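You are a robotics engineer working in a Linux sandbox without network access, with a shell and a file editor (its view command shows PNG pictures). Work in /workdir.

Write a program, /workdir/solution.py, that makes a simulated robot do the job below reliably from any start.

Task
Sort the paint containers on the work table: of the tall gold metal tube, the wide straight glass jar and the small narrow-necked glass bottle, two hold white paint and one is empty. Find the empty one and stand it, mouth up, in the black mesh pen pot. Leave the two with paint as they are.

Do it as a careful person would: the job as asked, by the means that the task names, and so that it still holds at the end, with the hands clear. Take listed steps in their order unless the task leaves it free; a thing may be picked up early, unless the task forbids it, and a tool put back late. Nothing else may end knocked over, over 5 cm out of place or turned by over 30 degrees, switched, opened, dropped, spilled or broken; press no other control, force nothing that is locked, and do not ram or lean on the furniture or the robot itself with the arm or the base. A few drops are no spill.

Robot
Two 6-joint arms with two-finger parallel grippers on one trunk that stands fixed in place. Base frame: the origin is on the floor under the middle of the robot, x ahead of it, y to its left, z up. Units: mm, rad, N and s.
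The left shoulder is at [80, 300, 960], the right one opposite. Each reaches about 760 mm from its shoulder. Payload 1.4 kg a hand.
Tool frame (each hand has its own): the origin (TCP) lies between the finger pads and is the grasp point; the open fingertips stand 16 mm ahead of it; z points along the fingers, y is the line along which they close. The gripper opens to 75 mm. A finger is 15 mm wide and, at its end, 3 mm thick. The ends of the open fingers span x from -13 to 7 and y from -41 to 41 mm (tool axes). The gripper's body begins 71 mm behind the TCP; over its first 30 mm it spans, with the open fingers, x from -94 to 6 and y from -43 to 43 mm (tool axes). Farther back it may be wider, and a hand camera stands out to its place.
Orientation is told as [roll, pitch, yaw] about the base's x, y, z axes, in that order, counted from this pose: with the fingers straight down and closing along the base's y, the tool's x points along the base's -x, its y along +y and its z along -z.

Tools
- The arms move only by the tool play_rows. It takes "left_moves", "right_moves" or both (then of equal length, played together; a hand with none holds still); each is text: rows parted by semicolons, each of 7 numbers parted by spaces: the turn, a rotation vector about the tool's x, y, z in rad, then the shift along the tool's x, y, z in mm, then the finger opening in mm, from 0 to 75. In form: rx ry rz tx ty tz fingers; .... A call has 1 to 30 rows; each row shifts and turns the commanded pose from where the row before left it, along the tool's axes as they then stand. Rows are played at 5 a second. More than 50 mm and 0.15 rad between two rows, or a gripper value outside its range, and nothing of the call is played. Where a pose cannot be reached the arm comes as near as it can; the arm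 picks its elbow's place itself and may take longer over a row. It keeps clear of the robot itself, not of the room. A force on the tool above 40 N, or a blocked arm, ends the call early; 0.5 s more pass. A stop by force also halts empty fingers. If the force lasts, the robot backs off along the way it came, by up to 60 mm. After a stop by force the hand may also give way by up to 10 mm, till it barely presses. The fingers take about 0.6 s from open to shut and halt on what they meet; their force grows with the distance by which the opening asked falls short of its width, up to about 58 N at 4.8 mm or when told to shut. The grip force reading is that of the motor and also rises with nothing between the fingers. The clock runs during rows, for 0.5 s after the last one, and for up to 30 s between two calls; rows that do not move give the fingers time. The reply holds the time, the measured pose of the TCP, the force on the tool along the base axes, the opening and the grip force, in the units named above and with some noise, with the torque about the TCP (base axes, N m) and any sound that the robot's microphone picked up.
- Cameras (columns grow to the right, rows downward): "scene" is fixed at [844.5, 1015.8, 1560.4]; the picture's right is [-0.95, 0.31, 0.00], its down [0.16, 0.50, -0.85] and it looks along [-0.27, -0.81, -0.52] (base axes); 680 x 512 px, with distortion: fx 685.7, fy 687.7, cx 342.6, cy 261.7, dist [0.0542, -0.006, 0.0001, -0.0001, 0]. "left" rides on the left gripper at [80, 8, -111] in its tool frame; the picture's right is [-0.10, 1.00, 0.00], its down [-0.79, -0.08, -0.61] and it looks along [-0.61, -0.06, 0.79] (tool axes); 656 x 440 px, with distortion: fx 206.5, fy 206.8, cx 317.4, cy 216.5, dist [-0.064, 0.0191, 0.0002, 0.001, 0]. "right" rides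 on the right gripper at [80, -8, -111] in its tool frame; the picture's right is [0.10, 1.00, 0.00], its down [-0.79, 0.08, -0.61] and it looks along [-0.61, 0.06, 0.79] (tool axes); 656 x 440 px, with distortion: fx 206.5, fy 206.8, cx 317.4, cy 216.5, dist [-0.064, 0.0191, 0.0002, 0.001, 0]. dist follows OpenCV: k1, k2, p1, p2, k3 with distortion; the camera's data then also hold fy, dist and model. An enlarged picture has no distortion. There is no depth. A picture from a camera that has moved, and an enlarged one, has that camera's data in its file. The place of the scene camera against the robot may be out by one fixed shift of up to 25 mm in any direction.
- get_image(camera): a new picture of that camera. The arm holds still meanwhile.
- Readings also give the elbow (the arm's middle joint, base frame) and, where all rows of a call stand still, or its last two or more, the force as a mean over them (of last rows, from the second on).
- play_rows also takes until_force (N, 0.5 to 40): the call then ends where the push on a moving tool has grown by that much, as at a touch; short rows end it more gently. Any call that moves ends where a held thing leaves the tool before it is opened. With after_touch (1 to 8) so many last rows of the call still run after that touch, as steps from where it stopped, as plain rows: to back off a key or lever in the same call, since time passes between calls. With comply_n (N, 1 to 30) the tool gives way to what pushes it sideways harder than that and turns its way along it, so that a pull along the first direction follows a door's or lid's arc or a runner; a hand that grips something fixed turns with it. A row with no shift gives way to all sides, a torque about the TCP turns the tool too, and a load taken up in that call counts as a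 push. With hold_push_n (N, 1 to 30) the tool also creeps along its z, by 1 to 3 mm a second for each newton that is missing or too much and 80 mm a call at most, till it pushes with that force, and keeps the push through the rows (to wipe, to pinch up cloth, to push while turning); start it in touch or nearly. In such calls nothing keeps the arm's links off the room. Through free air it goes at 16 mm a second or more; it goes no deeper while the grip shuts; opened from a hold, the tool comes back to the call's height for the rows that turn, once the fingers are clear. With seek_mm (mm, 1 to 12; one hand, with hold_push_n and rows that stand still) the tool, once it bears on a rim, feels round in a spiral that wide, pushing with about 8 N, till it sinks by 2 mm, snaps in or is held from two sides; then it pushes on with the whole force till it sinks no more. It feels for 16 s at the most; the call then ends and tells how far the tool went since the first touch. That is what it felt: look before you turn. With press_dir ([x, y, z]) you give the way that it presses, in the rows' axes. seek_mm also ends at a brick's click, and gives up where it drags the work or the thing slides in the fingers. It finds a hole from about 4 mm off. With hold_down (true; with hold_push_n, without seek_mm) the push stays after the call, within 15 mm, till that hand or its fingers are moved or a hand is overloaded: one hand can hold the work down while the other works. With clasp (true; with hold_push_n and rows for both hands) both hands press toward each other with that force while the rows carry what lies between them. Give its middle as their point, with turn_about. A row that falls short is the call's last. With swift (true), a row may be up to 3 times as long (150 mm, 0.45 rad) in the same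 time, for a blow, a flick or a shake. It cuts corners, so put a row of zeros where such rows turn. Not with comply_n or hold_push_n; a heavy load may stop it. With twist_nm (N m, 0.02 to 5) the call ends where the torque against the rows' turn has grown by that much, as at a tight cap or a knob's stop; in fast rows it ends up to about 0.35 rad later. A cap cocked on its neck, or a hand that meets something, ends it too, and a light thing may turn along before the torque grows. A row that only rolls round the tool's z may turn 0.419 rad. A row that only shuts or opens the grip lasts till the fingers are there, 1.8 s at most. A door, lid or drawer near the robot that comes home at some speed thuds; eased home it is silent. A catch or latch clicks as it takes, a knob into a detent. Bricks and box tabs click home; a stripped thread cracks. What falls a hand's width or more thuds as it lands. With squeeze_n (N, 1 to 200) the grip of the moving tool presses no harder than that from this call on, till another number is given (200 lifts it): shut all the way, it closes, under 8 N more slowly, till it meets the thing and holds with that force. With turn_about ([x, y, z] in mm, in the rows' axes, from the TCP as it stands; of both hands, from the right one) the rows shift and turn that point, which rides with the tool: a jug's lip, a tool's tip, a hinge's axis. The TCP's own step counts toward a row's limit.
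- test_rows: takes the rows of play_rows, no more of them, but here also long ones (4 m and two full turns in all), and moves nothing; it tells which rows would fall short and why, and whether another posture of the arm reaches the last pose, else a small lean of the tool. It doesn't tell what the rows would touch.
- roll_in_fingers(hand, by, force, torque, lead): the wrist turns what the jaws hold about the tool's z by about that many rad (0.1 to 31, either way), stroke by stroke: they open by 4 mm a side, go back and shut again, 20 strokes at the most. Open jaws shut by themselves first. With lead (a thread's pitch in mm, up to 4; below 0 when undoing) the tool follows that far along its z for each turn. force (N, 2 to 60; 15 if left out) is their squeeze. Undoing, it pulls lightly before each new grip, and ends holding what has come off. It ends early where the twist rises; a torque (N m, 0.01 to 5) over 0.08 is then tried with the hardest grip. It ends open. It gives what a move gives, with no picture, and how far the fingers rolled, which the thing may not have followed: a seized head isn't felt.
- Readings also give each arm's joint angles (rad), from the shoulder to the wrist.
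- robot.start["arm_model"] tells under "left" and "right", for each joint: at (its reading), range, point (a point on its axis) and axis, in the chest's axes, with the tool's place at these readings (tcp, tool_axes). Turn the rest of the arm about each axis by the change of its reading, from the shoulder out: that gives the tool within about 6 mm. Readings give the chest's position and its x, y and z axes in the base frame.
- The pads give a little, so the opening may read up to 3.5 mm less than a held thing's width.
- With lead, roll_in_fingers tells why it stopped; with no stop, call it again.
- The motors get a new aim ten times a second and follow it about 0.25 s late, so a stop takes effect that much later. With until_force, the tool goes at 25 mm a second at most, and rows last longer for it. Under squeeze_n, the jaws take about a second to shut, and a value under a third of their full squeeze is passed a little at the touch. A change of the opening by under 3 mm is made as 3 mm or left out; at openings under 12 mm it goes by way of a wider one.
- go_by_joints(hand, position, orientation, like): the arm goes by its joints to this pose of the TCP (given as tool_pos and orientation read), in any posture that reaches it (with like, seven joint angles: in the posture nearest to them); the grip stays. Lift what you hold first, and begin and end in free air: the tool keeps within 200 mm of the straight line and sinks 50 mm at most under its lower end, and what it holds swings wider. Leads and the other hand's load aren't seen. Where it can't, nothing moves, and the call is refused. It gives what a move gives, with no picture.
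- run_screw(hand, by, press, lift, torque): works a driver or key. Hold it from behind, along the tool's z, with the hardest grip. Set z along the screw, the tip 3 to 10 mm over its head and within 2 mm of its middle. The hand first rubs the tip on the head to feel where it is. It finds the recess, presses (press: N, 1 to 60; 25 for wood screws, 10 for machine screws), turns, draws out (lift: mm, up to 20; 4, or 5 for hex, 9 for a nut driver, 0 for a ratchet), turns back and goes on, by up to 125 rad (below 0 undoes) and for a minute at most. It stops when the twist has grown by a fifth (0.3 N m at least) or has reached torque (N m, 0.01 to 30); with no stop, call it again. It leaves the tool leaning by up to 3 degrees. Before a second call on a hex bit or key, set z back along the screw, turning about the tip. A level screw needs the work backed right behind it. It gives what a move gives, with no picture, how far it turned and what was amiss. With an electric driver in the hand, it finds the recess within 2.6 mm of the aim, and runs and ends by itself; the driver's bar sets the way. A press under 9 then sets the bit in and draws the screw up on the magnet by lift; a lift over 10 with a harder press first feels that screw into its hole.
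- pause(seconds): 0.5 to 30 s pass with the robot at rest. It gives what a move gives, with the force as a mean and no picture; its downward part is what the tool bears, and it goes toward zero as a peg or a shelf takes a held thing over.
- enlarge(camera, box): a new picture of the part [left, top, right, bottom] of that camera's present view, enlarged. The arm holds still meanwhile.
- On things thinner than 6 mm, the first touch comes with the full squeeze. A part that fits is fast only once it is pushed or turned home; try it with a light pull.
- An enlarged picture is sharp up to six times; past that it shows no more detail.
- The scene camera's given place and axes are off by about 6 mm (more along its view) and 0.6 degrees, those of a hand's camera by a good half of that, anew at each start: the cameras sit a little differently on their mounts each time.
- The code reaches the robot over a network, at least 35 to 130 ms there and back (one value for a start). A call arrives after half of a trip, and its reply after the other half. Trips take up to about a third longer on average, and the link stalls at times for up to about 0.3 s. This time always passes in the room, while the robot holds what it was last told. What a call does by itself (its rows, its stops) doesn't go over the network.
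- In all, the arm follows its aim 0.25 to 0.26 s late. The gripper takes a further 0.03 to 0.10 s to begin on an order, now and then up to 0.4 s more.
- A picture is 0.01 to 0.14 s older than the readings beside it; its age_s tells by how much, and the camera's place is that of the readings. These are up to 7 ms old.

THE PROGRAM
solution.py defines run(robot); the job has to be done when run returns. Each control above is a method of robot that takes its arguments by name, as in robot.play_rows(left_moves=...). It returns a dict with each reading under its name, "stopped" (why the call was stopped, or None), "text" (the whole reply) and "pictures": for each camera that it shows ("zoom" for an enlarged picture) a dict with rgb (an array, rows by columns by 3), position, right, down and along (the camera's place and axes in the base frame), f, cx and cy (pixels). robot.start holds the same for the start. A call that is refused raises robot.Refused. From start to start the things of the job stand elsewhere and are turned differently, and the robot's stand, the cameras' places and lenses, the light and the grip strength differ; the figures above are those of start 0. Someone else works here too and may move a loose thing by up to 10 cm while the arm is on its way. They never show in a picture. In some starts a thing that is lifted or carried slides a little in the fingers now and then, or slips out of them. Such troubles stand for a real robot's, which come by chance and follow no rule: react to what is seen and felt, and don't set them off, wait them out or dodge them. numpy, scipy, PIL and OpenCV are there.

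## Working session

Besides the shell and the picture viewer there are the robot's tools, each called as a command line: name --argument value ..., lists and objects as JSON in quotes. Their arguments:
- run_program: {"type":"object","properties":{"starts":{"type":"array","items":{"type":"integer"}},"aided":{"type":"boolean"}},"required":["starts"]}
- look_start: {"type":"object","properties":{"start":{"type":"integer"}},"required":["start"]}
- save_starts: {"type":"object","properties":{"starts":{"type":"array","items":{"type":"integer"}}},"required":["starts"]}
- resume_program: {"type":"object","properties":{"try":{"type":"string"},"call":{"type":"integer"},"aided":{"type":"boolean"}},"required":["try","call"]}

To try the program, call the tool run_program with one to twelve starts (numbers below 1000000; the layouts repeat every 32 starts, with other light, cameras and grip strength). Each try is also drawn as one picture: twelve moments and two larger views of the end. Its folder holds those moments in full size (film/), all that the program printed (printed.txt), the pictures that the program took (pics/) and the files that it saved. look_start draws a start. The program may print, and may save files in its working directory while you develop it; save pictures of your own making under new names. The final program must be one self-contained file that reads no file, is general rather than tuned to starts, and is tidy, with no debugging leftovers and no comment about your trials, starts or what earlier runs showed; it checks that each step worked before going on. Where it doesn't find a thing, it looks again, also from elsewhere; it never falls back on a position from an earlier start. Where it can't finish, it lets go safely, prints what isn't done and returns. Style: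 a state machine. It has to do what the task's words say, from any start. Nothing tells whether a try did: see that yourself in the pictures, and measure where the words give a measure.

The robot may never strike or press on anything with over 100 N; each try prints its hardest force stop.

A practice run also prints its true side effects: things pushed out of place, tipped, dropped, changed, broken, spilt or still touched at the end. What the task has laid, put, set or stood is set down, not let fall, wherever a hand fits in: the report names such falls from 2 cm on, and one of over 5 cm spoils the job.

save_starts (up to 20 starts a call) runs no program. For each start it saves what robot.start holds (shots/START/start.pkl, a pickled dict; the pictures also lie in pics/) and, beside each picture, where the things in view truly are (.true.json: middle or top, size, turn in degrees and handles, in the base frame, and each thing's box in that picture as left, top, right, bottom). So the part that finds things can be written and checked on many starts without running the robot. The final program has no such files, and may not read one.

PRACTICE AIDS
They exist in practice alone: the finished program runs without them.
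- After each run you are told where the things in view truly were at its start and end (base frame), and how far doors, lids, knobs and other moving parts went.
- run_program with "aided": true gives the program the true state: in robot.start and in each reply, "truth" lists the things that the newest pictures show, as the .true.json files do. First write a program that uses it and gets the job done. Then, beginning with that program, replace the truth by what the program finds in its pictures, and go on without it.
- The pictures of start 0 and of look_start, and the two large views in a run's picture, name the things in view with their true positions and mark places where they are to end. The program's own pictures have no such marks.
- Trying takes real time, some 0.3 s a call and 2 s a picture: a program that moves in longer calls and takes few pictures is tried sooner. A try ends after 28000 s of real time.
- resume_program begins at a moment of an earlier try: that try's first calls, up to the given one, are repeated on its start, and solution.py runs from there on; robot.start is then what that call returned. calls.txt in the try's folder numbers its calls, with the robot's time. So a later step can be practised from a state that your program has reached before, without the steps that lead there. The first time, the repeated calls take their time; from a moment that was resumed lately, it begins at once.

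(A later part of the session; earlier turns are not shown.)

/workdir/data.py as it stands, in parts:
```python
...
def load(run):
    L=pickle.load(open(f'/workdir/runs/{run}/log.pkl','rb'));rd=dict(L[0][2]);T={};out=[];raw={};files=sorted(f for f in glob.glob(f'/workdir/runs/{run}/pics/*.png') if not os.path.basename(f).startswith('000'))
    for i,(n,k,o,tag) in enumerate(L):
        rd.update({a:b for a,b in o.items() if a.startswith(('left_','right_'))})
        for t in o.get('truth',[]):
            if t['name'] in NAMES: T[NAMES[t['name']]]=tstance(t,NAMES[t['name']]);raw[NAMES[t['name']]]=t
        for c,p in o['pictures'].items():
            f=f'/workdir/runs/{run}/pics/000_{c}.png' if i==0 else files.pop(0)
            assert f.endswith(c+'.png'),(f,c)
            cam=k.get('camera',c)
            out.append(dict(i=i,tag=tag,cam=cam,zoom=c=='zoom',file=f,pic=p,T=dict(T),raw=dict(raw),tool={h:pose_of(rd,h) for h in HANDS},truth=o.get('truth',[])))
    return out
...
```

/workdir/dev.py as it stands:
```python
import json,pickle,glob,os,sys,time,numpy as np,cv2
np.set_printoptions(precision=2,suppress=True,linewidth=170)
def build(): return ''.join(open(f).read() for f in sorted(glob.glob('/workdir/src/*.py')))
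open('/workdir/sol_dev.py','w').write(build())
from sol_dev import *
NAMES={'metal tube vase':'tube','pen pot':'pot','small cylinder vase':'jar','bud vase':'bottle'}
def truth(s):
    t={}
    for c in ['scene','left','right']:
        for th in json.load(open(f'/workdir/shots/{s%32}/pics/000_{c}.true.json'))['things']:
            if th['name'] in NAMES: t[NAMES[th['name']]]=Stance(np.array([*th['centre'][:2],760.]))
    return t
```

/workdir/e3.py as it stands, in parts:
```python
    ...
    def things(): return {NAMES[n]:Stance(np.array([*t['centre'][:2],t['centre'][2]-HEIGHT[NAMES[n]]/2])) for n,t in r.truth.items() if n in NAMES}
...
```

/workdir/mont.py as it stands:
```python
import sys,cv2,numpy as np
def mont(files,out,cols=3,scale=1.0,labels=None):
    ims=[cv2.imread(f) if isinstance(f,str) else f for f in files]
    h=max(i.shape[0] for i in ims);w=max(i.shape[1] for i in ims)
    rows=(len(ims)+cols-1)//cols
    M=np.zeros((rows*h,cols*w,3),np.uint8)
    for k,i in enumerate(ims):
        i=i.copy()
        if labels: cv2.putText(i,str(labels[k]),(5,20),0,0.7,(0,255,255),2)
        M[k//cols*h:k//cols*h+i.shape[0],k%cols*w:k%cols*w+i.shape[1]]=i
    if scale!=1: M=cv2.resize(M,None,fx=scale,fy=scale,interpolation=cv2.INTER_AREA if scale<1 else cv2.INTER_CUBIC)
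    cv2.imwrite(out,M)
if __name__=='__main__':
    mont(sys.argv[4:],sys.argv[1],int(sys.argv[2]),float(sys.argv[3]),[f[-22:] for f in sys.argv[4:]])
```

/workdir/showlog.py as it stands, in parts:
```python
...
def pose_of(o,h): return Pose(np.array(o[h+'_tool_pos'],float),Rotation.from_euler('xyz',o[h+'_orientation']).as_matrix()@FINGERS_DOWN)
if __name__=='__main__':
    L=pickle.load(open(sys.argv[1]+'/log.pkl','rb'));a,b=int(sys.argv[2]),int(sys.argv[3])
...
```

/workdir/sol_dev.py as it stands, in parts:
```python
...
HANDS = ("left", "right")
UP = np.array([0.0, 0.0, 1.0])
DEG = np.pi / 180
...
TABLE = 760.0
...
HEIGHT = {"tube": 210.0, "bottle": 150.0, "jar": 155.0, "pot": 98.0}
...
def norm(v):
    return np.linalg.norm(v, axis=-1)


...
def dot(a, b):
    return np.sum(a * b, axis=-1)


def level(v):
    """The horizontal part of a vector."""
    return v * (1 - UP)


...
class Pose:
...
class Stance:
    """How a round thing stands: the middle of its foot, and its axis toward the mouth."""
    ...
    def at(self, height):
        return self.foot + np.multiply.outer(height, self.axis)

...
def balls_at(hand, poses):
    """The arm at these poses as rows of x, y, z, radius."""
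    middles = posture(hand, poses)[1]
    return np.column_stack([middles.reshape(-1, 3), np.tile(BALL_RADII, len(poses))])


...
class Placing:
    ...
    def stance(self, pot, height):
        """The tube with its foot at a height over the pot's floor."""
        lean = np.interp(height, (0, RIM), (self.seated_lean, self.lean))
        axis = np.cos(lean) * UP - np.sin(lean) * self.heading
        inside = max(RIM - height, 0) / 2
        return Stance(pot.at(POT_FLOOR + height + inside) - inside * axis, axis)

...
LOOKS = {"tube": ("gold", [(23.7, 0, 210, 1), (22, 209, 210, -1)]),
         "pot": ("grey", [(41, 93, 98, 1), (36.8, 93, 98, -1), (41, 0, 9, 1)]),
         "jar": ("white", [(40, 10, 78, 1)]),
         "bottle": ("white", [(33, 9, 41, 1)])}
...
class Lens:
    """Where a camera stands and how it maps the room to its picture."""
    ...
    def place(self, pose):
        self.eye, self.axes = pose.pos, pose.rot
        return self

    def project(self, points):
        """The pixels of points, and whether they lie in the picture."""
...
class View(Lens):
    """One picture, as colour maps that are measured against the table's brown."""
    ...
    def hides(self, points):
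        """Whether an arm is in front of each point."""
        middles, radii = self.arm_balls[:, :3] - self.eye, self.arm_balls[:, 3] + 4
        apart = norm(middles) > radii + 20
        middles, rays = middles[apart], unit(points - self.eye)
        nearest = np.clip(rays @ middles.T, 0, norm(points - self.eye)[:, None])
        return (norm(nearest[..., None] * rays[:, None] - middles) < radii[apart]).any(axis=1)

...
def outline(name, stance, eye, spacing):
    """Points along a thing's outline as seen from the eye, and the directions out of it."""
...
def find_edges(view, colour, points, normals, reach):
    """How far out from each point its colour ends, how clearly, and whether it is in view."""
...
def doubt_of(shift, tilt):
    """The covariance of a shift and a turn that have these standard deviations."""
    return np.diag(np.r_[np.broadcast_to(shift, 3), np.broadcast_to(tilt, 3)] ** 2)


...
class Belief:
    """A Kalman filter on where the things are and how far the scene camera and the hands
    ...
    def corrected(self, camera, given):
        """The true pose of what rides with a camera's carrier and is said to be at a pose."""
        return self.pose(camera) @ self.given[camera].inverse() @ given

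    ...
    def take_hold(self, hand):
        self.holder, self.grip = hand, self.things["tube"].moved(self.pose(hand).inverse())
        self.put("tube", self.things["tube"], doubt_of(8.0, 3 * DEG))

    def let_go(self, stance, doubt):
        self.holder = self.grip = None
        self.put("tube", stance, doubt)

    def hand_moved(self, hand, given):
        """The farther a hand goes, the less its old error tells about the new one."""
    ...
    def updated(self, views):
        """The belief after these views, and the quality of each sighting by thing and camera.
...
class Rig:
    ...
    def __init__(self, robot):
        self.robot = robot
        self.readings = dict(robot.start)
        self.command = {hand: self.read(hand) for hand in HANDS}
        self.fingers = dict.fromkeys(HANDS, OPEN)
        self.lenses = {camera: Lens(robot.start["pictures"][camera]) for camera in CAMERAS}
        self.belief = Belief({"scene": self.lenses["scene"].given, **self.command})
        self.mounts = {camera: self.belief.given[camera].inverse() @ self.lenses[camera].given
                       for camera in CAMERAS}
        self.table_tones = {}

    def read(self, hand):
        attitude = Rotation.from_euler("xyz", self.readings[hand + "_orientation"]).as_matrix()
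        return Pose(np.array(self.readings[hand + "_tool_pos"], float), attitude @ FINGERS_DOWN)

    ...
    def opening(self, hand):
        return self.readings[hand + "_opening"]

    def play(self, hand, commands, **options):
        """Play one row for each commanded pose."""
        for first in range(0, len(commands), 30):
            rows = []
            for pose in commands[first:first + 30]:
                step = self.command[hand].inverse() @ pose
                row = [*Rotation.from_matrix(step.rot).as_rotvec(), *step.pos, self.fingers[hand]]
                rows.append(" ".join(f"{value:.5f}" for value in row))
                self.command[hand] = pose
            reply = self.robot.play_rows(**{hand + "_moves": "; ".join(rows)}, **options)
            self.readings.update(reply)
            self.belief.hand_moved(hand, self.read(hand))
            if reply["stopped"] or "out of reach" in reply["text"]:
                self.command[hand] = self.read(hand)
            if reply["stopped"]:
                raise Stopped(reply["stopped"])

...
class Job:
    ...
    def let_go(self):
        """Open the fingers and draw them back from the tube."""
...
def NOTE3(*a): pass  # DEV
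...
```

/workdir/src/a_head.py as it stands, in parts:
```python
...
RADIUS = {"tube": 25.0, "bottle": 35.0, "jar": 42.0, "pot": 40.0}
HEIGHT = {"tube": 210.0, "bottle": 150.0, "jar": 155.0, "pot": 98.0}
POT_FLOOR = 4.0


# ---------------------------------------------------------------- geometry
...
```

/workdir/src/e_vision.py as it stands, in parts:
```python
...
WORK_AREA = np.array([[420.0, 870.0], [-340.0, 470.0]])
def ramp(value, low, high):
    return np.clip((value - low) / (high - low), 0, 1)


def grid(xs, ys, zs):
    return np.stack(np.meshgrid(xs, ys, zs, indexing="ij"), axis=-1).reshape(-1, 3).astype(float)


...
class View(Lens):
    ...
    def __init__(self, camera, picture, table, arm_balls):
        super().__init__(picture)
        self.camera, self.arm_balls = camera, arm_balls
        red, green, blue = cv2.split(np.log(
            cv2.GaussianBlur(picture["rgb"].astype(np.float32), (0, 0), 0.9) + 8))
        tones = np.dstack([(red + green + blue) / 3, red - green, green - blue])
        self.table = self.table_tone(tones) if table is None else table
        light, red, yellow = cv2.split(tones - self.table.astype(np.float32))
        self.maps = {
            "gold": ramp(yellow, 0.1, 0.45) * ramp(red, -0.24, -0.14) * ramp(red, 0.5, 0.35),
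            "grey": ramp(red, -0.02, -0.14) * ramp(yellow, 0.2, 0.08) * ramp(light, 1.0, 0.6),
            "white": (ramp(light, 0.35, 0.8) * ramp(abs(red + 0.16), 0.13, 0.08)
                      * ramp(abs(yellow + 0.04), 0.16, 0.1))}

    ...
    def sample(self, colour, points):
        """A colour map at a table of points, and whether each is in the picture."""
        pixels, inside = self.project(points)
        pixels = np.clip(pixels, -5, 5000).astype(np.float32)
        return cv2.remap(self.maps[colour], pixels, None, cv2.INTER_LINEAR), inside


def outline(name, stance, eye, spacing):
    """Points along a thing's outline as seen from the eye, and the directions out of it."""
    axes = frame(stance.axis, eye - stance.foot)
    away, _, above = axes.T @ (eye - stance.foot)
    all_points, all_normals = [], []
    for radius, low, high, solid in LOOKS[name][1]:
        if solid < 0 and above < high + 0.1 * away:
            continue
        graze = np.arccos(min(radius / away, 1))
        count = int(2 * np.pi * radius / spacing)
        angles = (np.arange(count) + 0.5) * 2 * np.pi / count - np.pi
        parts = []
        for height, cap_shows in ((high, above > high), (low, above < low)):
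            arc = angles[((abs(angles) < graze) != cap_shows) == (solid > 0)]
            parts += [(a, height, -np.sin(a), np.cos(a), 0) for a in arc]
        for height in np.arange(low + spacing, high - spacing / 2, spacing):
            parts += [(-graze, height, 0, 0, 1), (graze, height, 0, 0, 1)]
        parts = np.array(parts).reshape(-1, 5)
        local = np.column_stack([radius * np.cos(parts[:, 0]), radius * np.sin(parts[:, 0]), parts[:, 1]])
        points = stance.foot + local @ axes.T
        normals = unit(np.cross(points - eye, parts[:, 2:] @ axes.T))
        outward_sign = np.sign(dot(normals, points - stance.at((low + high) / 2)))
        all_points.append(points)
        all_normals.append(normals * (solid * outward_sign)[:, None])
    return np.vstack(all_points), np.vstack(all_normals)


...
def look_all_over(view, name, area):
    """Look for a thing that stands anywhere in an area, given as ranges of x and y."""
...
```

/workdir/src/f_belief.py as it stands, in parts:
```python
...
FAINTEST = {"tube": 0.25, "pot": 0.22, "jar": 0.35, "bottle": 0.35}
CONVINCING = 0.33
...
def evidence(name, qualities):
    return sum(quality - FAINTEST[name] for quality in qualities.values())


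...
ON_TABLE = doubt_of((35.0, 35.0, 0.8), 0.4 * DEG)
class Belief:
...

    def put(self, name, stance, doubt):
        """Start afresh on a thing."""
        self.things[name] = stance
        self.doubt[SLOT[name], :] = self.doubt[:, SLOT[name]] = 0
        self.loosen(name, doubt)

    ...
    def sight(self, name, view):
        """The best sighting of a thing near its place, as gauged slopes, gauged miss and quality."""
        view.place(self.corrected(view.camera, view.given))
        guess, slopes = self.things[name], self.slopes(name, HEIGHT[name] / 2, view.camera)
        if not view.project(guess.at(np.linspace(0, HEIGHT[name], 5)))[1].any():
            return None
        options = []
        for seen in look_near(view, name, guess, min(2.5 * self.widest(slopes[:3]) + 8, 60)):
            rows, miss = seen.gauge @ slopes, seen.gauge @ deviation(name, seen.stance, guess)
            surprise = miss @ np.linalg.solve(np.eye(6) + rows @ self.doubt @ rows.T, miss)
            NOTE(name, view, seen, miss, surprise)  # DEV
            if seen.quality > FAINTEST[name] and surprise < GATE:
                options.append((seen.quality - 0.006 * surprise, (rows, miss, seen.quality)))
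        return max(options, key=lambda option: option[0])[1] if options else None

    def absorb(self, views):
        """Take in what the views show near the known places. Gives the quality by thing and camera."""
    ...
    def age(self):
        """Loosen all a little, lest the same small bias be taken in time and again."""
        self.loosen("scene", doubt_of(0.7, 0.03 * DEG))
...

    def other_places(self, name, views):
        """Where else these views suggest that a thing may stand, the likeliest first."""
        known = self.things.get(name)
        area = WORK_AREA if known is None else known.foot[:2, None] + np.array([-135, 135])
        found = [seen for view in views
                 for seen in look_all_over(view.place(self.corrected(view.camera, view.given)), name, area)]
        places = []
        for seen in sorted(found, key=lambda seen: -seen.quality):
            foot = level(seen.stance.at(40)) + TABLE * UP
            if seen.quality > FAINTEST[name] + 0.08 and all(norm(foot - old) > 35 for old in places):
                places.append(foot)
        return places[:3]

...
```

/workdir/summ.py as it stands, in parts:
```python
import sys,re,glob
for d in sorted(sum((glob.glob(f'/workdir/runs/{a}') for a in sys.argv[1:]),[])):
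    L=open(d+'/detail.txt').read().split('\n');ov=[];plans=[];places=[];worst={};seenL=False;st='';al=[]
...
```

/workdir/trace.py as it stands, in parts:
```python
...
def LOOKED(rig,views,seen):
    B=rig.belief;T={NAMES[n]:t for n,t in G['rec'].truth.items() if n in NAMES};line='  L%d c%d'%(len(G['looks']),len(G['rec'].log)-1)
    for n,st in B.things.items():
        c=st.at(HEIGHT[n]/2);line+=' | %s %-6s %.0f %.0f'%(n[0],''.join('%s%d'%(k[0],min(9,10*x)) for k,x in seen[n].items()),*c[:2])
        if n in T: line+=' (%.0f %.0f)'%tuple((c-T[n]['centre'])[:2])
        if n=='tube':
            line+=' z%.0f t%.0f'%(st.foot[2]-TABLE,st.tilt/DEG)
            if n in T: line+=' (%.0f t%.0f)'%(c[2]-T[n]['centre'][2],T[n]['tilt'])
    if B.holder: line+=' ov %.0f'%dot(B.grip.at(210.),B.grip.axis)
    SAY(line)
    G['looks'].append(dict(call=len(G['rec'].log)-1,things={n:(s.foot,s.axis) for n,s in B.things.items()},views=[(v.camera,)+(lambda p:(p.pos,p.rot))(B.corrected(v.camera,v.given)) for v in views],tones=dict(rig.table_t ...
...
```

```bash
cd /workdir && cat > rep.py <<'E'
"""replay the belief on a recorded run: rep.py [-v] [-s L1,L2] runs"""
from dev import *
import sol_dev
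from showlog import pose_of
from mont import mont
def Q(d): return ''.join('%s%d'%(k[0],min(9,10*x)) for k,x in d.items()) or '-'
def draw(im,v,n,st,col=(0,255,0)):
    P,N=outline(n,st,v.eye,5)
    off,cl,ins=find_edges(v,LOOKS[n][0],P,N,4)
    px,i=v.project(P)
    for p,k,c,h in zip(px,i,cl,v.hides(P)):
        if k: cv2.circle(im,(int(p[0]*16),int(p[1]*16)),16,(255,120,0) if h else col if c>.3 else (0,0,255),-1,cv2.LINE_AA,4)
def events(run):
    L=pickle.load(open(f'/workdir/runs/{run}/log.pkl','rb'));rd=dict(L[0][2]);T={}
    files=sorted(f for f in glob.glob(f'/workdir/runs/{run}/pics/*.png') if not os.path.basename(f).startswith('000'))
    group=[];fing=dict.fromkeys(HANDS,75.)
    for i,(n,k,o,tag) in enumerate(L):
        if group and (n!='enlarge' or k['camera'] in [g[0] for g in group] or tag!=gtag): yield 'look',gtag,i-1,group,dict(T);group=[]
        rd.update({a:b for a,b in o.items() if a.startswith(('left_','right_'))})
        for t in o.get('truth',[]):
            if t['name'] in NAMES: T[NAMES[t['name']]]=t
        if i==0: yield 'start',tag,0,o,T;continue
        for c,p in o['pictures'].items():
            f=files.pop(0);assert f.endswith(c+'.png')
            if n=='enlarge': group.append((k['camera'],p,f));gtag=tag
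        if n=='play_rows' and 'time' in o:
            for h in HANDS:
                if h+'_moves' in k:
                    g=float(k[h+'_moves'].split()[-1]);yield 'move',tag,i,(h,pose_of(rd,h),fing[h],g,rd[h+'_opening']),T;fing[h]=g
    if group: yield 'look',gtag,len(L)-1,group,dict(T)
def pic_of(p,f):
    p=dict(p);p['rgb']=cv2.imread(f)[:,:,::-1].copy();return p
def replay(run,verbose=False,show=(),hook=None,upto=999):
    tab={};ims=[];lab=[];nl=0;out=[];worst={};places=[];tt=0
    sol_dev.NOTE3=lambda n,foot,new,old: (out.append('   PLACE %s %s %s was %s'%(n,foot.round(),Q(new),Q(old))),nl and places.append('L%d:%s %s<%s'%(nl,n[0],Q(new),Q(old))))
    for kind,tag,i,d,T in events(run):
        if kind=='start': B=Belief({'scene':Lens(pic_of(d['pictures']['scene'],f'/workdir/runs/{run}/pics/000_scene.png')).given,**{h:pose_of(d,h) for h in HANDS}})
        if kind=='move':
            h,pose,f0,f1,op=d
            if f0==0 and f1>0 and B.holder:
                st=B.things['tube'];B.let_go(Stance(level(st.foot)+(TABLE+2)*UP),doubt_of((10.,10.,2.),4*DEG))
            B.hand_moved(h,pose)
            if f0>0 and f1==0 and 36<op<58: B.take_hold(h)
        if kind=='look':
            balls=np.vstack([balls_at(h,[B.pose(h)]) for h in HANDS]);V=[]
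            for c,p,f in d: V.append(View(c,pic_of(p,f),tab.get(c),balls));tab[c]=V[-1].table
            if hook: hook(nl,B,V,T)
            t0=time.time();B,seen=B.updated(V);tt+=time.time()-t0;line='  L%d %s c%d'%(nl,tag[:3],i)
            for n,st in B.things.items():
                c=st.at(HEIGHT[n]/2);line+=' | %s %-6s %.0f %.0f'%(n[0],Q(seen[n]),*c[:2])
                if n in T: e=(c-T[n]['centre']);line+=' (%.0f %.0f)'%tuple(e[:2]);worst[n[0]]=max(worst.get(n[0],0),round(norm(e[:2])))
                if n=='tube': line+=' z%.0f t%.0f'%(st.foot[2]-TABLE,st.tilt/DEG)+(' (%.0f t%.0f)'%(e[2],T[n]['tilt']) if n in T else '')
            if B.holder: line+=' ov %.0f'%dot(B.grip.at(210.),B.grip.axis)
            out.append(line)
            if nl in show:
                for v,(c,p,f) in zip(V,d):
                    im=(255*(cv2.imread(f)/255.)**.7).astype(np.uint8);v.place(B.corrected(c,v.given))
                    for n,st in B.things.items(): draw(im,v,n,st)
                    ims.append(im);lab.append('L%d %s'%(nl,c))
            nl+=1
            if nl>upto: break
    if ims: mont(ims,'v/rep.png',3,.85,lab)
    return ('\n'.join(out)+'\n' if verbose else '')+'%s err %s | %.1fs/look | %s'%(run,' '.join(k+str(v) for k,v in sorted(worst.items())),tt/nl,', '.join(places))
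def _r(a): return replay(*a)
if __name__=='__main__':
    a=sys.argv[1:];v='-v' in a;show=();upto=999
    if v: a.remove('-v')
    if '-s' in a: k=a.index('-s');show=[int(x) for x in a[k+1].split(',')];del a[k:k+2]
    if '-u' in a: k=a.index('-u');upto=int(a[k+1]);del a[k:k+2]
    runs=sorted(os.path.basename(d) for p in a for d in glob.glob('/workdir/runs/'+p))
    from multiprocessing import Pool
    cv2.setNumThreads(1)
    with Pool(2) as P:
        for s in P.imap(_r,[(r,v,show,None,upto) for r in runs]): print(s,flush=True)
E
export OMP_NUM_THREADS=1 OPENBLAS_NUM_THREADS=1; python rep.py -v -u 2 -s 0,1 009_start21 | cut -c1-180;  cp v/rep.png v/rep21.png; python rep.py -v -u 4 -s 1,2 009_start16 | cut -c1-180
```

```text
   PLACE tube [501. 111. 760.] s8l7r8 was -
   PLACE tube [541. 152. 760.] s8l7r8 was s8l7r8
   PLACE bottle [ 567. -115.  760.] s9l8r9 was -
   PLACE jar [624. 348. 760.] s9l4 was -
   PLACE jar [ 857. -145.  760.] s8l6 was s9l4
   PLACE pot [747.  37. 760.] s7l5r5 was -
  L0 SUR c7 | t s8l7r8 519 126 (-1 3) z0 t0 (0 t0) | b s9l8r9 573 -113 (-1 -2) | j s8l6   862 -117 (233 -466) | p s7l5r5 747 44 (1 2)
  L1 APP c12 | t s8l7r7 518 126 (-2 3) z0 t0 (0 t0) | b s9l8   571 -113 (-3 -2) | j s8l4r5 860 -119 (231 -468) | p s7l6r6 746 44 (0 2)
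  L2 APP c16 | t s8l9r8 517 125 (-3 2) z0 t0 (0 t0) | b s9l8   570 -114 (-4 -3) | j s8r5   860 -120 (231 -469) | p s7l4r6 746 44 (0 2)
009_start21 err b5 j522 p2 t3 | 1.7s/look | 
   PLACE tube [553. 100. 760.] s9l7r9 was -
   PLACE bottle [ 497. -107.  760.] s8l9r8 was -
   PLACE jar [522. 328. 760.] s4l8r3 was -
   PLACE pot [704.  39. 760.] s6l3r6 was -
  L0 SUR c7 | t s9l7r9 567 64 (-5 -4) z-0 t0 (-0 t0) | b s8l9r8 499 -98 (-6 -4) | j s4l8r3 520 324 (-3 1) | p s6l3r6 702 37 (-4 -4)
  L1 APP c12 | t s9l7r7 568 64 (-4 -4) z-0 t0 (-0 t0) | b s9l9   499 -98 (-6 -4) | j s5l7r4 520 325 (-3 2) | p s7l3r6 703 37 (-3 -4)
   PLACE jar [643. 329. 760.] l4r6 was s5r3
  L2 APP c16 | t s9l8r7 566 65 (-6 -3) z-0 t0 (-0 t0) | b s8l9   497 -98 (-8 -4) | j l4r6   728 358 (205 35) | p s6l3r6 701 38 (-5 -3)
  L3 APP c21 | t s8l9r7 564 65 (-8 -3) z-0 t0 (-0 t0) | b s8l7   499 -97 (-6 -3) | j r7     734 361 (211 38) | p s7l2r6 700 39 (-6 -2)
  L4 REA c24 | t l9s8   565 66 (-7 -2) z-0 t0 (-0 t0) | b l7s8   499 -97 (-6 -3) | j -      734 361 (211 38) | p s7     700 39 (-6 -2)
009_start16 err b9 j215 p7 t8 | 1.3s/look | L2:j l4r6<s5r3
```

View /workdir/v/rep21.png

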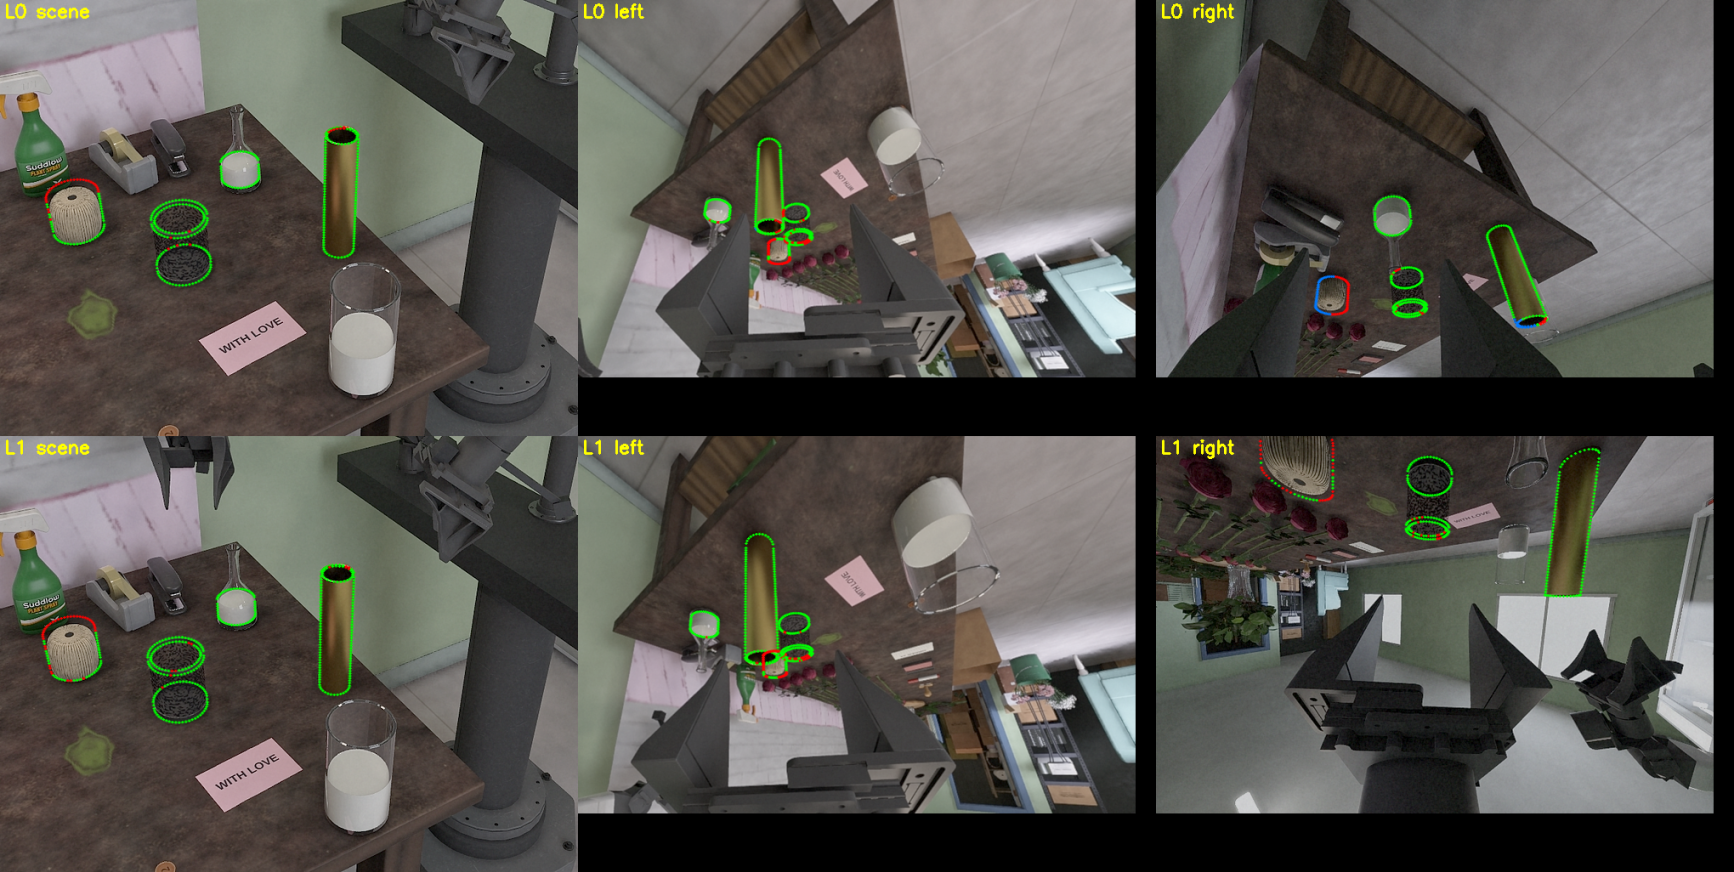

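```bash
cd /workdir && cat > t_col.py <<'E'
from rep import *
res={}
for d in sorted(glob.glob('runs/00[789]_*')):
    run=os.path.basename(d);LK=pickle.load(open(d+'/looks.pkl','rb'));L=pickle.load(open(d+'/log.pkl','rb'));TT={}
    for n,k,o,tag in L[:14]:
        for t in o.get('truth',[]): TT.setdefault(t['name'],t)
    nl=0
    for kind,tag,i,g,T in events(run):
        if kind!='look': continue
        if nl>1: break
        lk=LK[nl];nl+=1
        off=np.mean([lk['things'][n][0][:2]-np.array(T[n]['centre'][:2]) for n in('tube','pot')],axis=0)
        for (c,p,f),(c2,pos,rot) in zip(g,lk['views']):
            pic=pic_of(p,f);v=Lens(pic).place(Pose(pos,rot))
            r,gg,b=cv2.split(np.log(cv2.GaussianBlur(pic['rgb'].astype(np.float32),(0,0),.9)+8));tones=np.dstack([(r+gg+b)/3,r-gg,gg-b])-lk['tones'][c]
            light=tones[...,0].astype(np.float32);rough=cv2.GaussianBlur(abs(light-cv2.medianBlur(light,5)),(0,0),2)
            for name,z in (('small cylinder vase',800),('bud vase',785),('ball of twine',795),('message card',760)):
                if name not in TT: continue
                P=np.r_[np.array(TT[name]['centre'][:2])+off,z];px,ins=v.project(P)
                if not ins or min(px)<5: continue
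                u,w=px.astype(int);patch=tones[w-3:w+4,u-3:u+4].reshape(-1,3)
                if np.median(patch[:,0])<.3: continue
                res.setdefault((name,c=='scene'),[]).append(np.r_[np.median(patch,axis=0),rough[w,u]])
for k,v in sorted(res.items()):
    v=np.array(v);print(k,len(v));print(np.percentile(v,[2,10,50,90,98],axis=0).T.round(3).tolist())
E
python t_col.py
```

```text
('ball of twine', False) 37
[[0.321, 0.333, 0.588, 0.775, 0.816], [-0.084, -0.078, -0.046, -0.022, -0.006], [0.039, 0.097, 0.152, 0.201, 0.359], [0.007, 0.011, 0.021, 0.043, 0.103]]
('ball of twine', True) 30
[[0.913, 0.956, 1.029, 1.114, 1.16], [-0.087, -0.08, -0.069, -0.057, -0.053], [0.083, 0.101, 0.112, 0.131, 0.134], [0.017, 0.02, 0.029, 0.049, 0.053]]
('bud vase', False) 90
[[0.928, 1.036, 1.193, 1.325, 1.624], [-0.186, -0.175, -0.16, -0.15, -0.146], [-0.073, -0.064, -0.031, -0.011, 0.003], [0.0, 0.001, 0.007, 0.023, 0.031]]
('bud vase', True) 47
[[1.212, 1.245, 1.303, 1.346, 1.388], [-0.188, -0.181, -0.174, -0.163, -0.16], [-0.067, -0.057, -0.036, -0.027, -0.014], [0.001, 0.002, 0.003, 0.013, 0.015]]
('message card', False) 85
[[0.374, 0.805, 1.19, 1.298, 1.338], [-0.046, 0.025, 0.05, 0.067, 0.077], [-0.15, -0.147, -0.137, -0.097, 0.6], [0.007, 0.014, 0.031, 0.079, 0.126]]
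('message card', True) 36
[[1.153, 1.17, 1.228, 1.28, 1.302], [0.026, 0.027, 0.043, 0.052, 0.057], [-0.161, -0.159, -0.152, -0.14, -0.133], [0.048, 0.069, 0.095, 0.13, 0.135]]
('small cylinder vase', False) 87
[[0.392, 0.433, 0.629, 1.51, 1.673], [-0.22, -0.192, -0.165, -0.147, -0.042], [-0.085, -0.061, 0.0, 0.083, 0.506], [0.001, 0.002, 0.004, 0.009, 0.024]]
('small cylinder vase', True) 46
[[0.945, 0.988, 1.259, 1.346, 1.388], [-0.182, -0.179, -0.167, -0.152, -0.137], [-0.051, -0.046, -0.039, -0.029, -0.017], [0.001, 0.001, 0.003, 0.004, 0.005]]
```

View /workdir/v/rep.png

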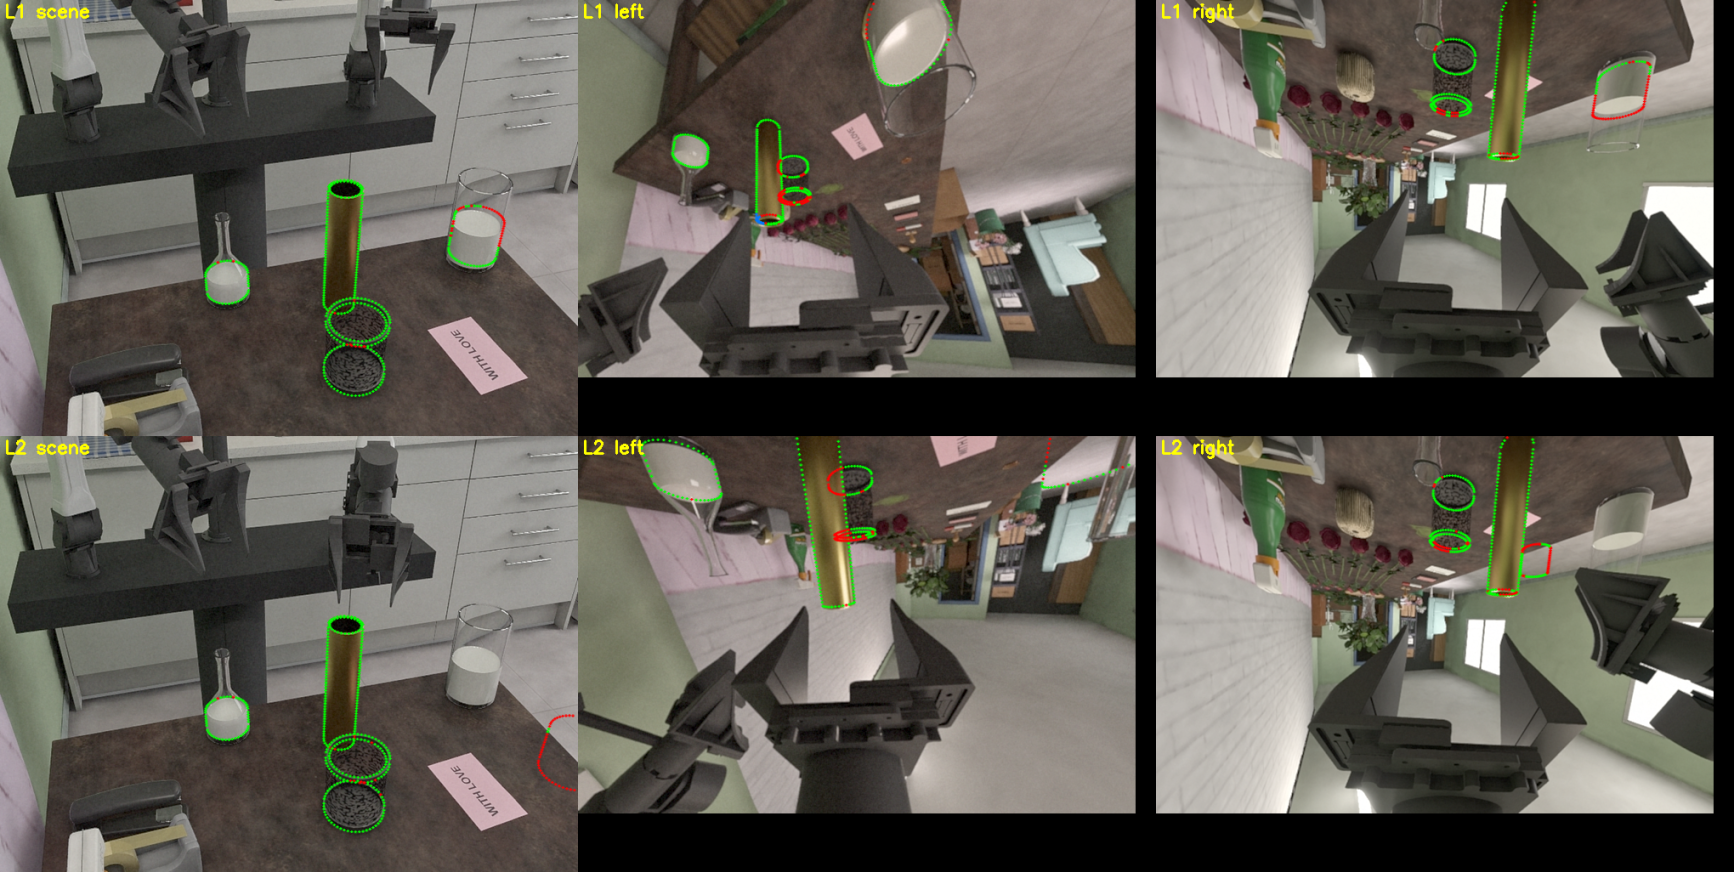

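```bash
cd /workdir && python - <<'E'
import re
p='src/e_vision.py';s=open(p).read()
s=s.replace('''            "white": (ramp(light, 0.35, 0.8) * ramp(abs(red + 0.16), 0.13, 0.08)
                      * ramp(abs(yellow + 0.04), 0.16, 0.1))}''','''            "white": (ramp(light, 0.3, 0.7) * ramp(abs(red + 0.17), 0.09, 0.055)
                      * ramp(abs(yellow + 0.02), 0.14, 0.09))}''')
s=s.replace('''def outline(name, stance, eye, spacing):''','''def shows_no_paint(view, stance):
    """Whether a view has a free line to where a glass should stand, and no paint shows there."""
    points = stance.at(28.0) + grid((-15, 0, 15), (-15, 0, 15), [0])
    white, inside = view.sample("white", points[None])
    free = inside[0] & ~view.hides(points)
    return free.mean() > 0.6 and white[0][free].mean() < 0.2


def outline(name, stance, eye, spacing):''')
open(p,'w').write(s)
p='src/f_belief.py';s=open(p).read()
a=s.index('    def other_places');
s=s[:a]+'''    def vacancies(self, name, views):
        """How many views show no paint where this glass container is believed to stand."""
        if name not in GLASS or name not in self.things:
            return 0
        return sum(shows_no_paint(self.placed(view), self.things[name]) for view in views)

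    def other_places(self, name, views, area):
        """Where in an area these views suggest that a thing may stand, the likeliest first."""
        found = [seen for view in views for seen in look_all_over(self.placed(view), name, area)]
        places = []
        for seen in sorted(found, key=lambda seen: -seen.quality):
            foot = level(seen.stance.at(40)) + TABLE * UP
            if seen.quality > FAINTEST[name] + 0.08 and all(norm(foot - old) > 35 for old in places):
                places.append(foot)
        return places[:3]

    def mixes_up_glass(self):
        feet = [self.things[name].foot for name in GLASS if name in self.things]
        return len(feet) == 2 and norm(feet[0] - feet[1]) < 55

    def updated(self, views):
        """The belief after these views, and the quality of each sighting by thing and camera.
        A thing that some view misses is tried at other places, for it may have been moved."""
        def outcome(before):
            after = deepcopy(before)
            seen = after.absorb(views)
            return after, seen, sum(evidence(name, seen[name]) - 0.2 * after.vacancies(name, views)
                                    for name in RADIUS)

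        self.age()
        before = self
        after, seen, score = outcome(before)
        for name in RADIUS:
            if name == "tube" and self.holder:
                continue
            area, known, reach = WORK_AREA, after.things.get(name), np.inf
            if known:
                reach = 45 if name in GLASS and not after.vacancies(name, views) else 135
                area = known.foot[:2, None] + np.array([-reach, reach])
            to_beat = score + 0.2
            for foot in after.other_places(name, [view for view in views if view.camera not in seen[name]], area):
                moved = deepcopy(before)
                moved.put(name, Stance(foot), ON_TABLE)
                trial, trial_seen, trial_score = outcome(moved)
                foot = level(trial.things[name].foot) + TABLE * UP
                if (trial_score > to_beat and evidence(name, trial_seen[name]) > CONVINCING
                        and not trial.mixes_up_glass() and not (known and norm(foot - known.foot) > reach + 10)):
                    NOTE3(name, foot, trial_seen[name], seen[name])  # DEV
                    moved.put(name, Stance(foot), ON_TABLE)
                    before, after, seen = moved, trial, trial_seen
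                    score = to_beat = trial_score
        return after, seen
'''
s=s.replace('''    def put(self, name, stance, doubt):''','''    def placed(self, view):
        return view.place(self.corrected(view.camera, view.given))

    def put(self, name, stance, doubt):''')
s=s.replace('''        view.place(self.corrected(view.camera, view.given))
        guess, slopes''','''        self.placed(view)
        guess, slopes''')
open(p,'w').write(s)
p='src/a_head.py';s=open(p).read()
s=s.replace('POT_FLOOR = 4.0\n','POT_FLOOR = 4.0\nGLASS = ("jar", "bottle")\n')
open(p,'w').write(s)
E
export OMP_NUM_THREADS=1 OPENBLAS_NUM_THREADS=1; time python rep.py '00[789]*' | cut -c1-170
```

```text
007_start0 err b11 j9 p10 t12 | 0.6s/look | L6:p l4r8<r8, L6:p l5r8<l4r8
007_start1 err b4 j5 p6 t6 | 0.7s/look | 
008_start10 err b6 j9 p6 t5 | 0.5s/look | 
008_start11 err b15 j10 p16 t16 | 0.6s/look | 
008_start12 err b6 j7 p6 t6 | 0.5s/look | 
008_start13 err b10 j8 p8 t103 | 0.6s/look | L8:b s8l9r9<s8, L8:p s6l3r3<r3, L18:p s6l5r4<s6r4
008_start14 err b12 j6 p12 t9 | 0.5s/look | 
008_start2 err b11 j8 p12 t9 | 0.6s/look | 
008_start23 err b6 j78 p6 t6 | 0.7s/look | L3:j s7l4r4<s6
008_start3 err b7 j8 p5 t6 | 0.5s/look | 
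008_start36 err b5 j6 p7 t5 | 0.7s/look | L16:t s6l6r6<r6, L16:t s6l6r6<s6l6r6
008_start6 err b7 j9 p6 t7 | 0.6s/look | 
008_start8 err b10 j8 p13 t15 | 0.6s/look | 
008_start9 err b5 j7 p7 t6 | 0.8s/look | 
009_start15 err b9 j6 p7 t7 | 0.8s/look | 
009_start16 err b7 j5 p6 t6 | 0.6s/look | 
009_start17 err b5 j6 p8 t8 | 0.7s/look | 
009_start19 err b6 j8 p9 t9 | 0.5s/look | L16:b s9l9<l9
009_start21 err b26 j8 p3 t4 | 0.6s/look | L6:b s9l6<s9, L14:t s6l6r5<s6l6
009_start22 err b6 j5 p5 t5 | 0.6s/look | 
009_start24 err b12 j2 p6 t4 | 0.7s/look | 
009_start25 err b9 j12 p10 t10 | 0.6s/look | 
009_start26 err b9 j4 p8 t8 | 0.7s/look | 
009_start28 err b9 j10 p10 t10 | 0.7s/look | L14:t s6l4r5<l4r5
009_start29 err b6 j7 p8 t5 | 0.7s/look | L13:t s7r7<l5r7, L13:t s7l5r7<s7r7
009_start30 err b5 j6 p4 t4 | 0.6s/look | 
real	2m37.615s
user	4m57.819s
sys	0m12.405s
```

```bash
cd /workdir && cat > slides.py <<'E'
from dev import *
from showlog import pose_of
for d in sorted(sum((glob.glob(f'/workdir/runs/{a}') for a in sys.argv[1:]),[])):
    L=pickle.load(open(d+'/log.pkl','rb'));out=[];ref=None
    for i,(n,k,o,tag) in enumerate(L):
        tr=[t for t in o.get('truth',[]) if t['name']=='metal tube vase']
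        if n!='play_rows' or not tr or 'time' not in o: continue
        for h in HANDS:
            if h+'_moves' not in k: continue
            g=float(k[h+'_moves'].split()[-1]);rel=o[h+'_tool_pos'][2]-tr[0]['centre'][2];z=tr[0]['centre'][2]-865
            if g>0: ref=None;continue
            if ref and rel-ref[0]>11: out.append('%s c%d slid %.0f (z %.0f>%.0f, op %.1f>%.1f)'%(tag[:3],i,rel-ref[0],ref[1],z,ref[2],o[h+'_opening']))
            ref=(rel,z,o[h+'_opening'])
    print(d.split('/')[-1][9:],'; '.join(out))
E
python slides.py '00[789]*'
```

```text
0 
1 
10 
11 
12 
13 CAR c39 slid 257 (z 86>-81, op 46.0>0.0)
14 
2 LIF c32 slid 36 (z 19>1, op 46.2>45.8)
23 
3 LIF c30 slid 25 (z 1>3, op 46.4>45.0); PUT c35 slid 56 (z 5>0, op 45.0>0.0)
36 
6 
8 
9 LIF c29 slid 18 (z 0>1, op 45.6>44.4); LIF c35 slid 42 (z 9>1, op 44.4>44.6)
15 
16 LIF c31 slid 34 (z 3>0, op 45.5>45.2)
17 
19 LIF c32 slid 20 (z 1>0, op 48.8>48.2)
21 LIF c31 slid 12 (z 0>1, op 47.5>48.5)
22 
24 
25 
26 
28 
29 
30 
```

```bash
cd /workdir && cat > slides.py <<'E'
from dev import *
from showlog import pose_of
for d in sorted(sum((glob.glob(f'/workdir/runs/{a}') for a in sys.argv[1:]),[])):
    L=pickle.load(open(d+'/log.pkl','rb'));out=[];hold=None;last=None
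    for i,(n,k,o,tag) in enumerate(L):
        tr=[t for t in o.get('truth',[]) if t['name']=='metal tube vase']
        if n=='play_rows' and 'time' in o:
            for h in HANDS:
                if h+'_moves' not in k: continue
                g=float(k[h+'_moves'].split()[-1])
                if g==0: hold=h;hz=o[h+'_tool_pos'][2];op=o[h+'_opening']
                elif h==hold: hold=None;out.append('|');last=None
        if hold and tr:
            ov=tr[0]['centre'][2]+105-hz;z=tr[0]['centre'][2]-865
            if last is None or abs(ov-last)>7: out.append('%s%d:ov%.0f z%.0f'%(tag[:1],i,ov,z));last=ov
    print(d.split('/')[-1][9:],' '.join(out))
E
python slides.py '00[789]*'; sed -n '/GRASP/,/ALIGN/p' runs/008_start8/detail.txt | cut -c1-60,150-200;  sed -n '/GRASP/,/ALIGN/p' runs/009_start15/detail.txt | cut -c1-60,150-200
```

```text
0 G28:ov87 z0 |
1 G29:ov44 z0 A51:ov36 z99 |
10 G30:ov44 z0 |
11 G29:ov64 z0 |
12 G26:ov39 z0 |
13 G28:ov51 z0 C39:ov-208 z-81 |
14 G29:ov98 z0 |
2 G29:ov40 z0 L32:ov2 z1 C44:ov-10 z138 |
23 G29:ov19 z0 C40:ov12 z113 |
3 G28:ov26 z0 L30:ov-1 z3 P35:ov-57 z0 | G61:ov62 z0 |
36 G40:ov42 z0 |
6 G29:ov23 z0 |
8 G25:ov67 z0 C49:ov58 z194 |
9 G28:ov52 z0 L29:ov34 z1 L35:ov-9 z1 | G72:ov50 z0 C83:ov42 z145 |
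15 G33:ov82 z0 |
16 G29:ov59 z0 L31:ov24 z0 |
17 G28:ov39 z0 |
19 G30:ov75 z0 L32:ov54 z0 |
21 G30:ov46 z0 L31:ov34 z1 |
22 G29:ov61 z0 |
24 G29:ov25 z0 C44:ov18 z135 |
25 G25:ov75 z0 |
26 G29:ov82 z0 |
28 G31:ov79 z0 |
29 G29:ov58 z0 |
30 G36:ov52 z0 |
== GRASP call 23 t 26.8
== LIFT call 25 t 30.1
  L5 c31 | t s4r4   586 273 (3 -3) z32 t3 (0 t0) | b s8     
== CARRY call 31 t 33.5
  L6 c35 | t s4l7   564 265 (-0 -11) z82 t2 (-22 t1) | b s8r
== CARRY call 35 t 37.3
  L7 c40 | t s5l7r8 551 264 (2 -12) z130 t2 (-10 t1) | b s8r
  L8 c44 | t s7l7r8 519 214 (1 -14) z230 t3 (-3 t2) | b s8r6
  L9 c48 | t s7l7r7 570 82 (5 -11) z223 t3 (3 t3) | b s8r7  
  L10 c52 | t s7l7r7 653 -33 (6 -10) z198 t3 (4 t4) | b s8r6
  L11 c56 | t s7l7r6 692 -53 (7 -10) z149 t5 (2 t5) | b s8r6
== ALIGN call 56 t 57.4 left h132 p10 lean 4
== GRASP call 31 t 34.3
== LIFT call 33 t 37.4
  L7 c39 | t s7l6r9 524 97 (6 1) z27 t1 (-4 t1) | b l9     6
== CARRY call 39 t 40.9
  L8 c43 | t s8l6r8 525 95 (4 2) z121 t1 (-2 t1) | b s9     
  L9 c47 | t s7l6r7 663 95 (7 1) z151 t5 (-0 t5) | b s9     
  L10 c51 | t s7l6r7 724 95 (6 0) z141 t7 (0 t7) | b s9     
== ALIGN call 51 t 52.1 left h132 p15 lean 7
```

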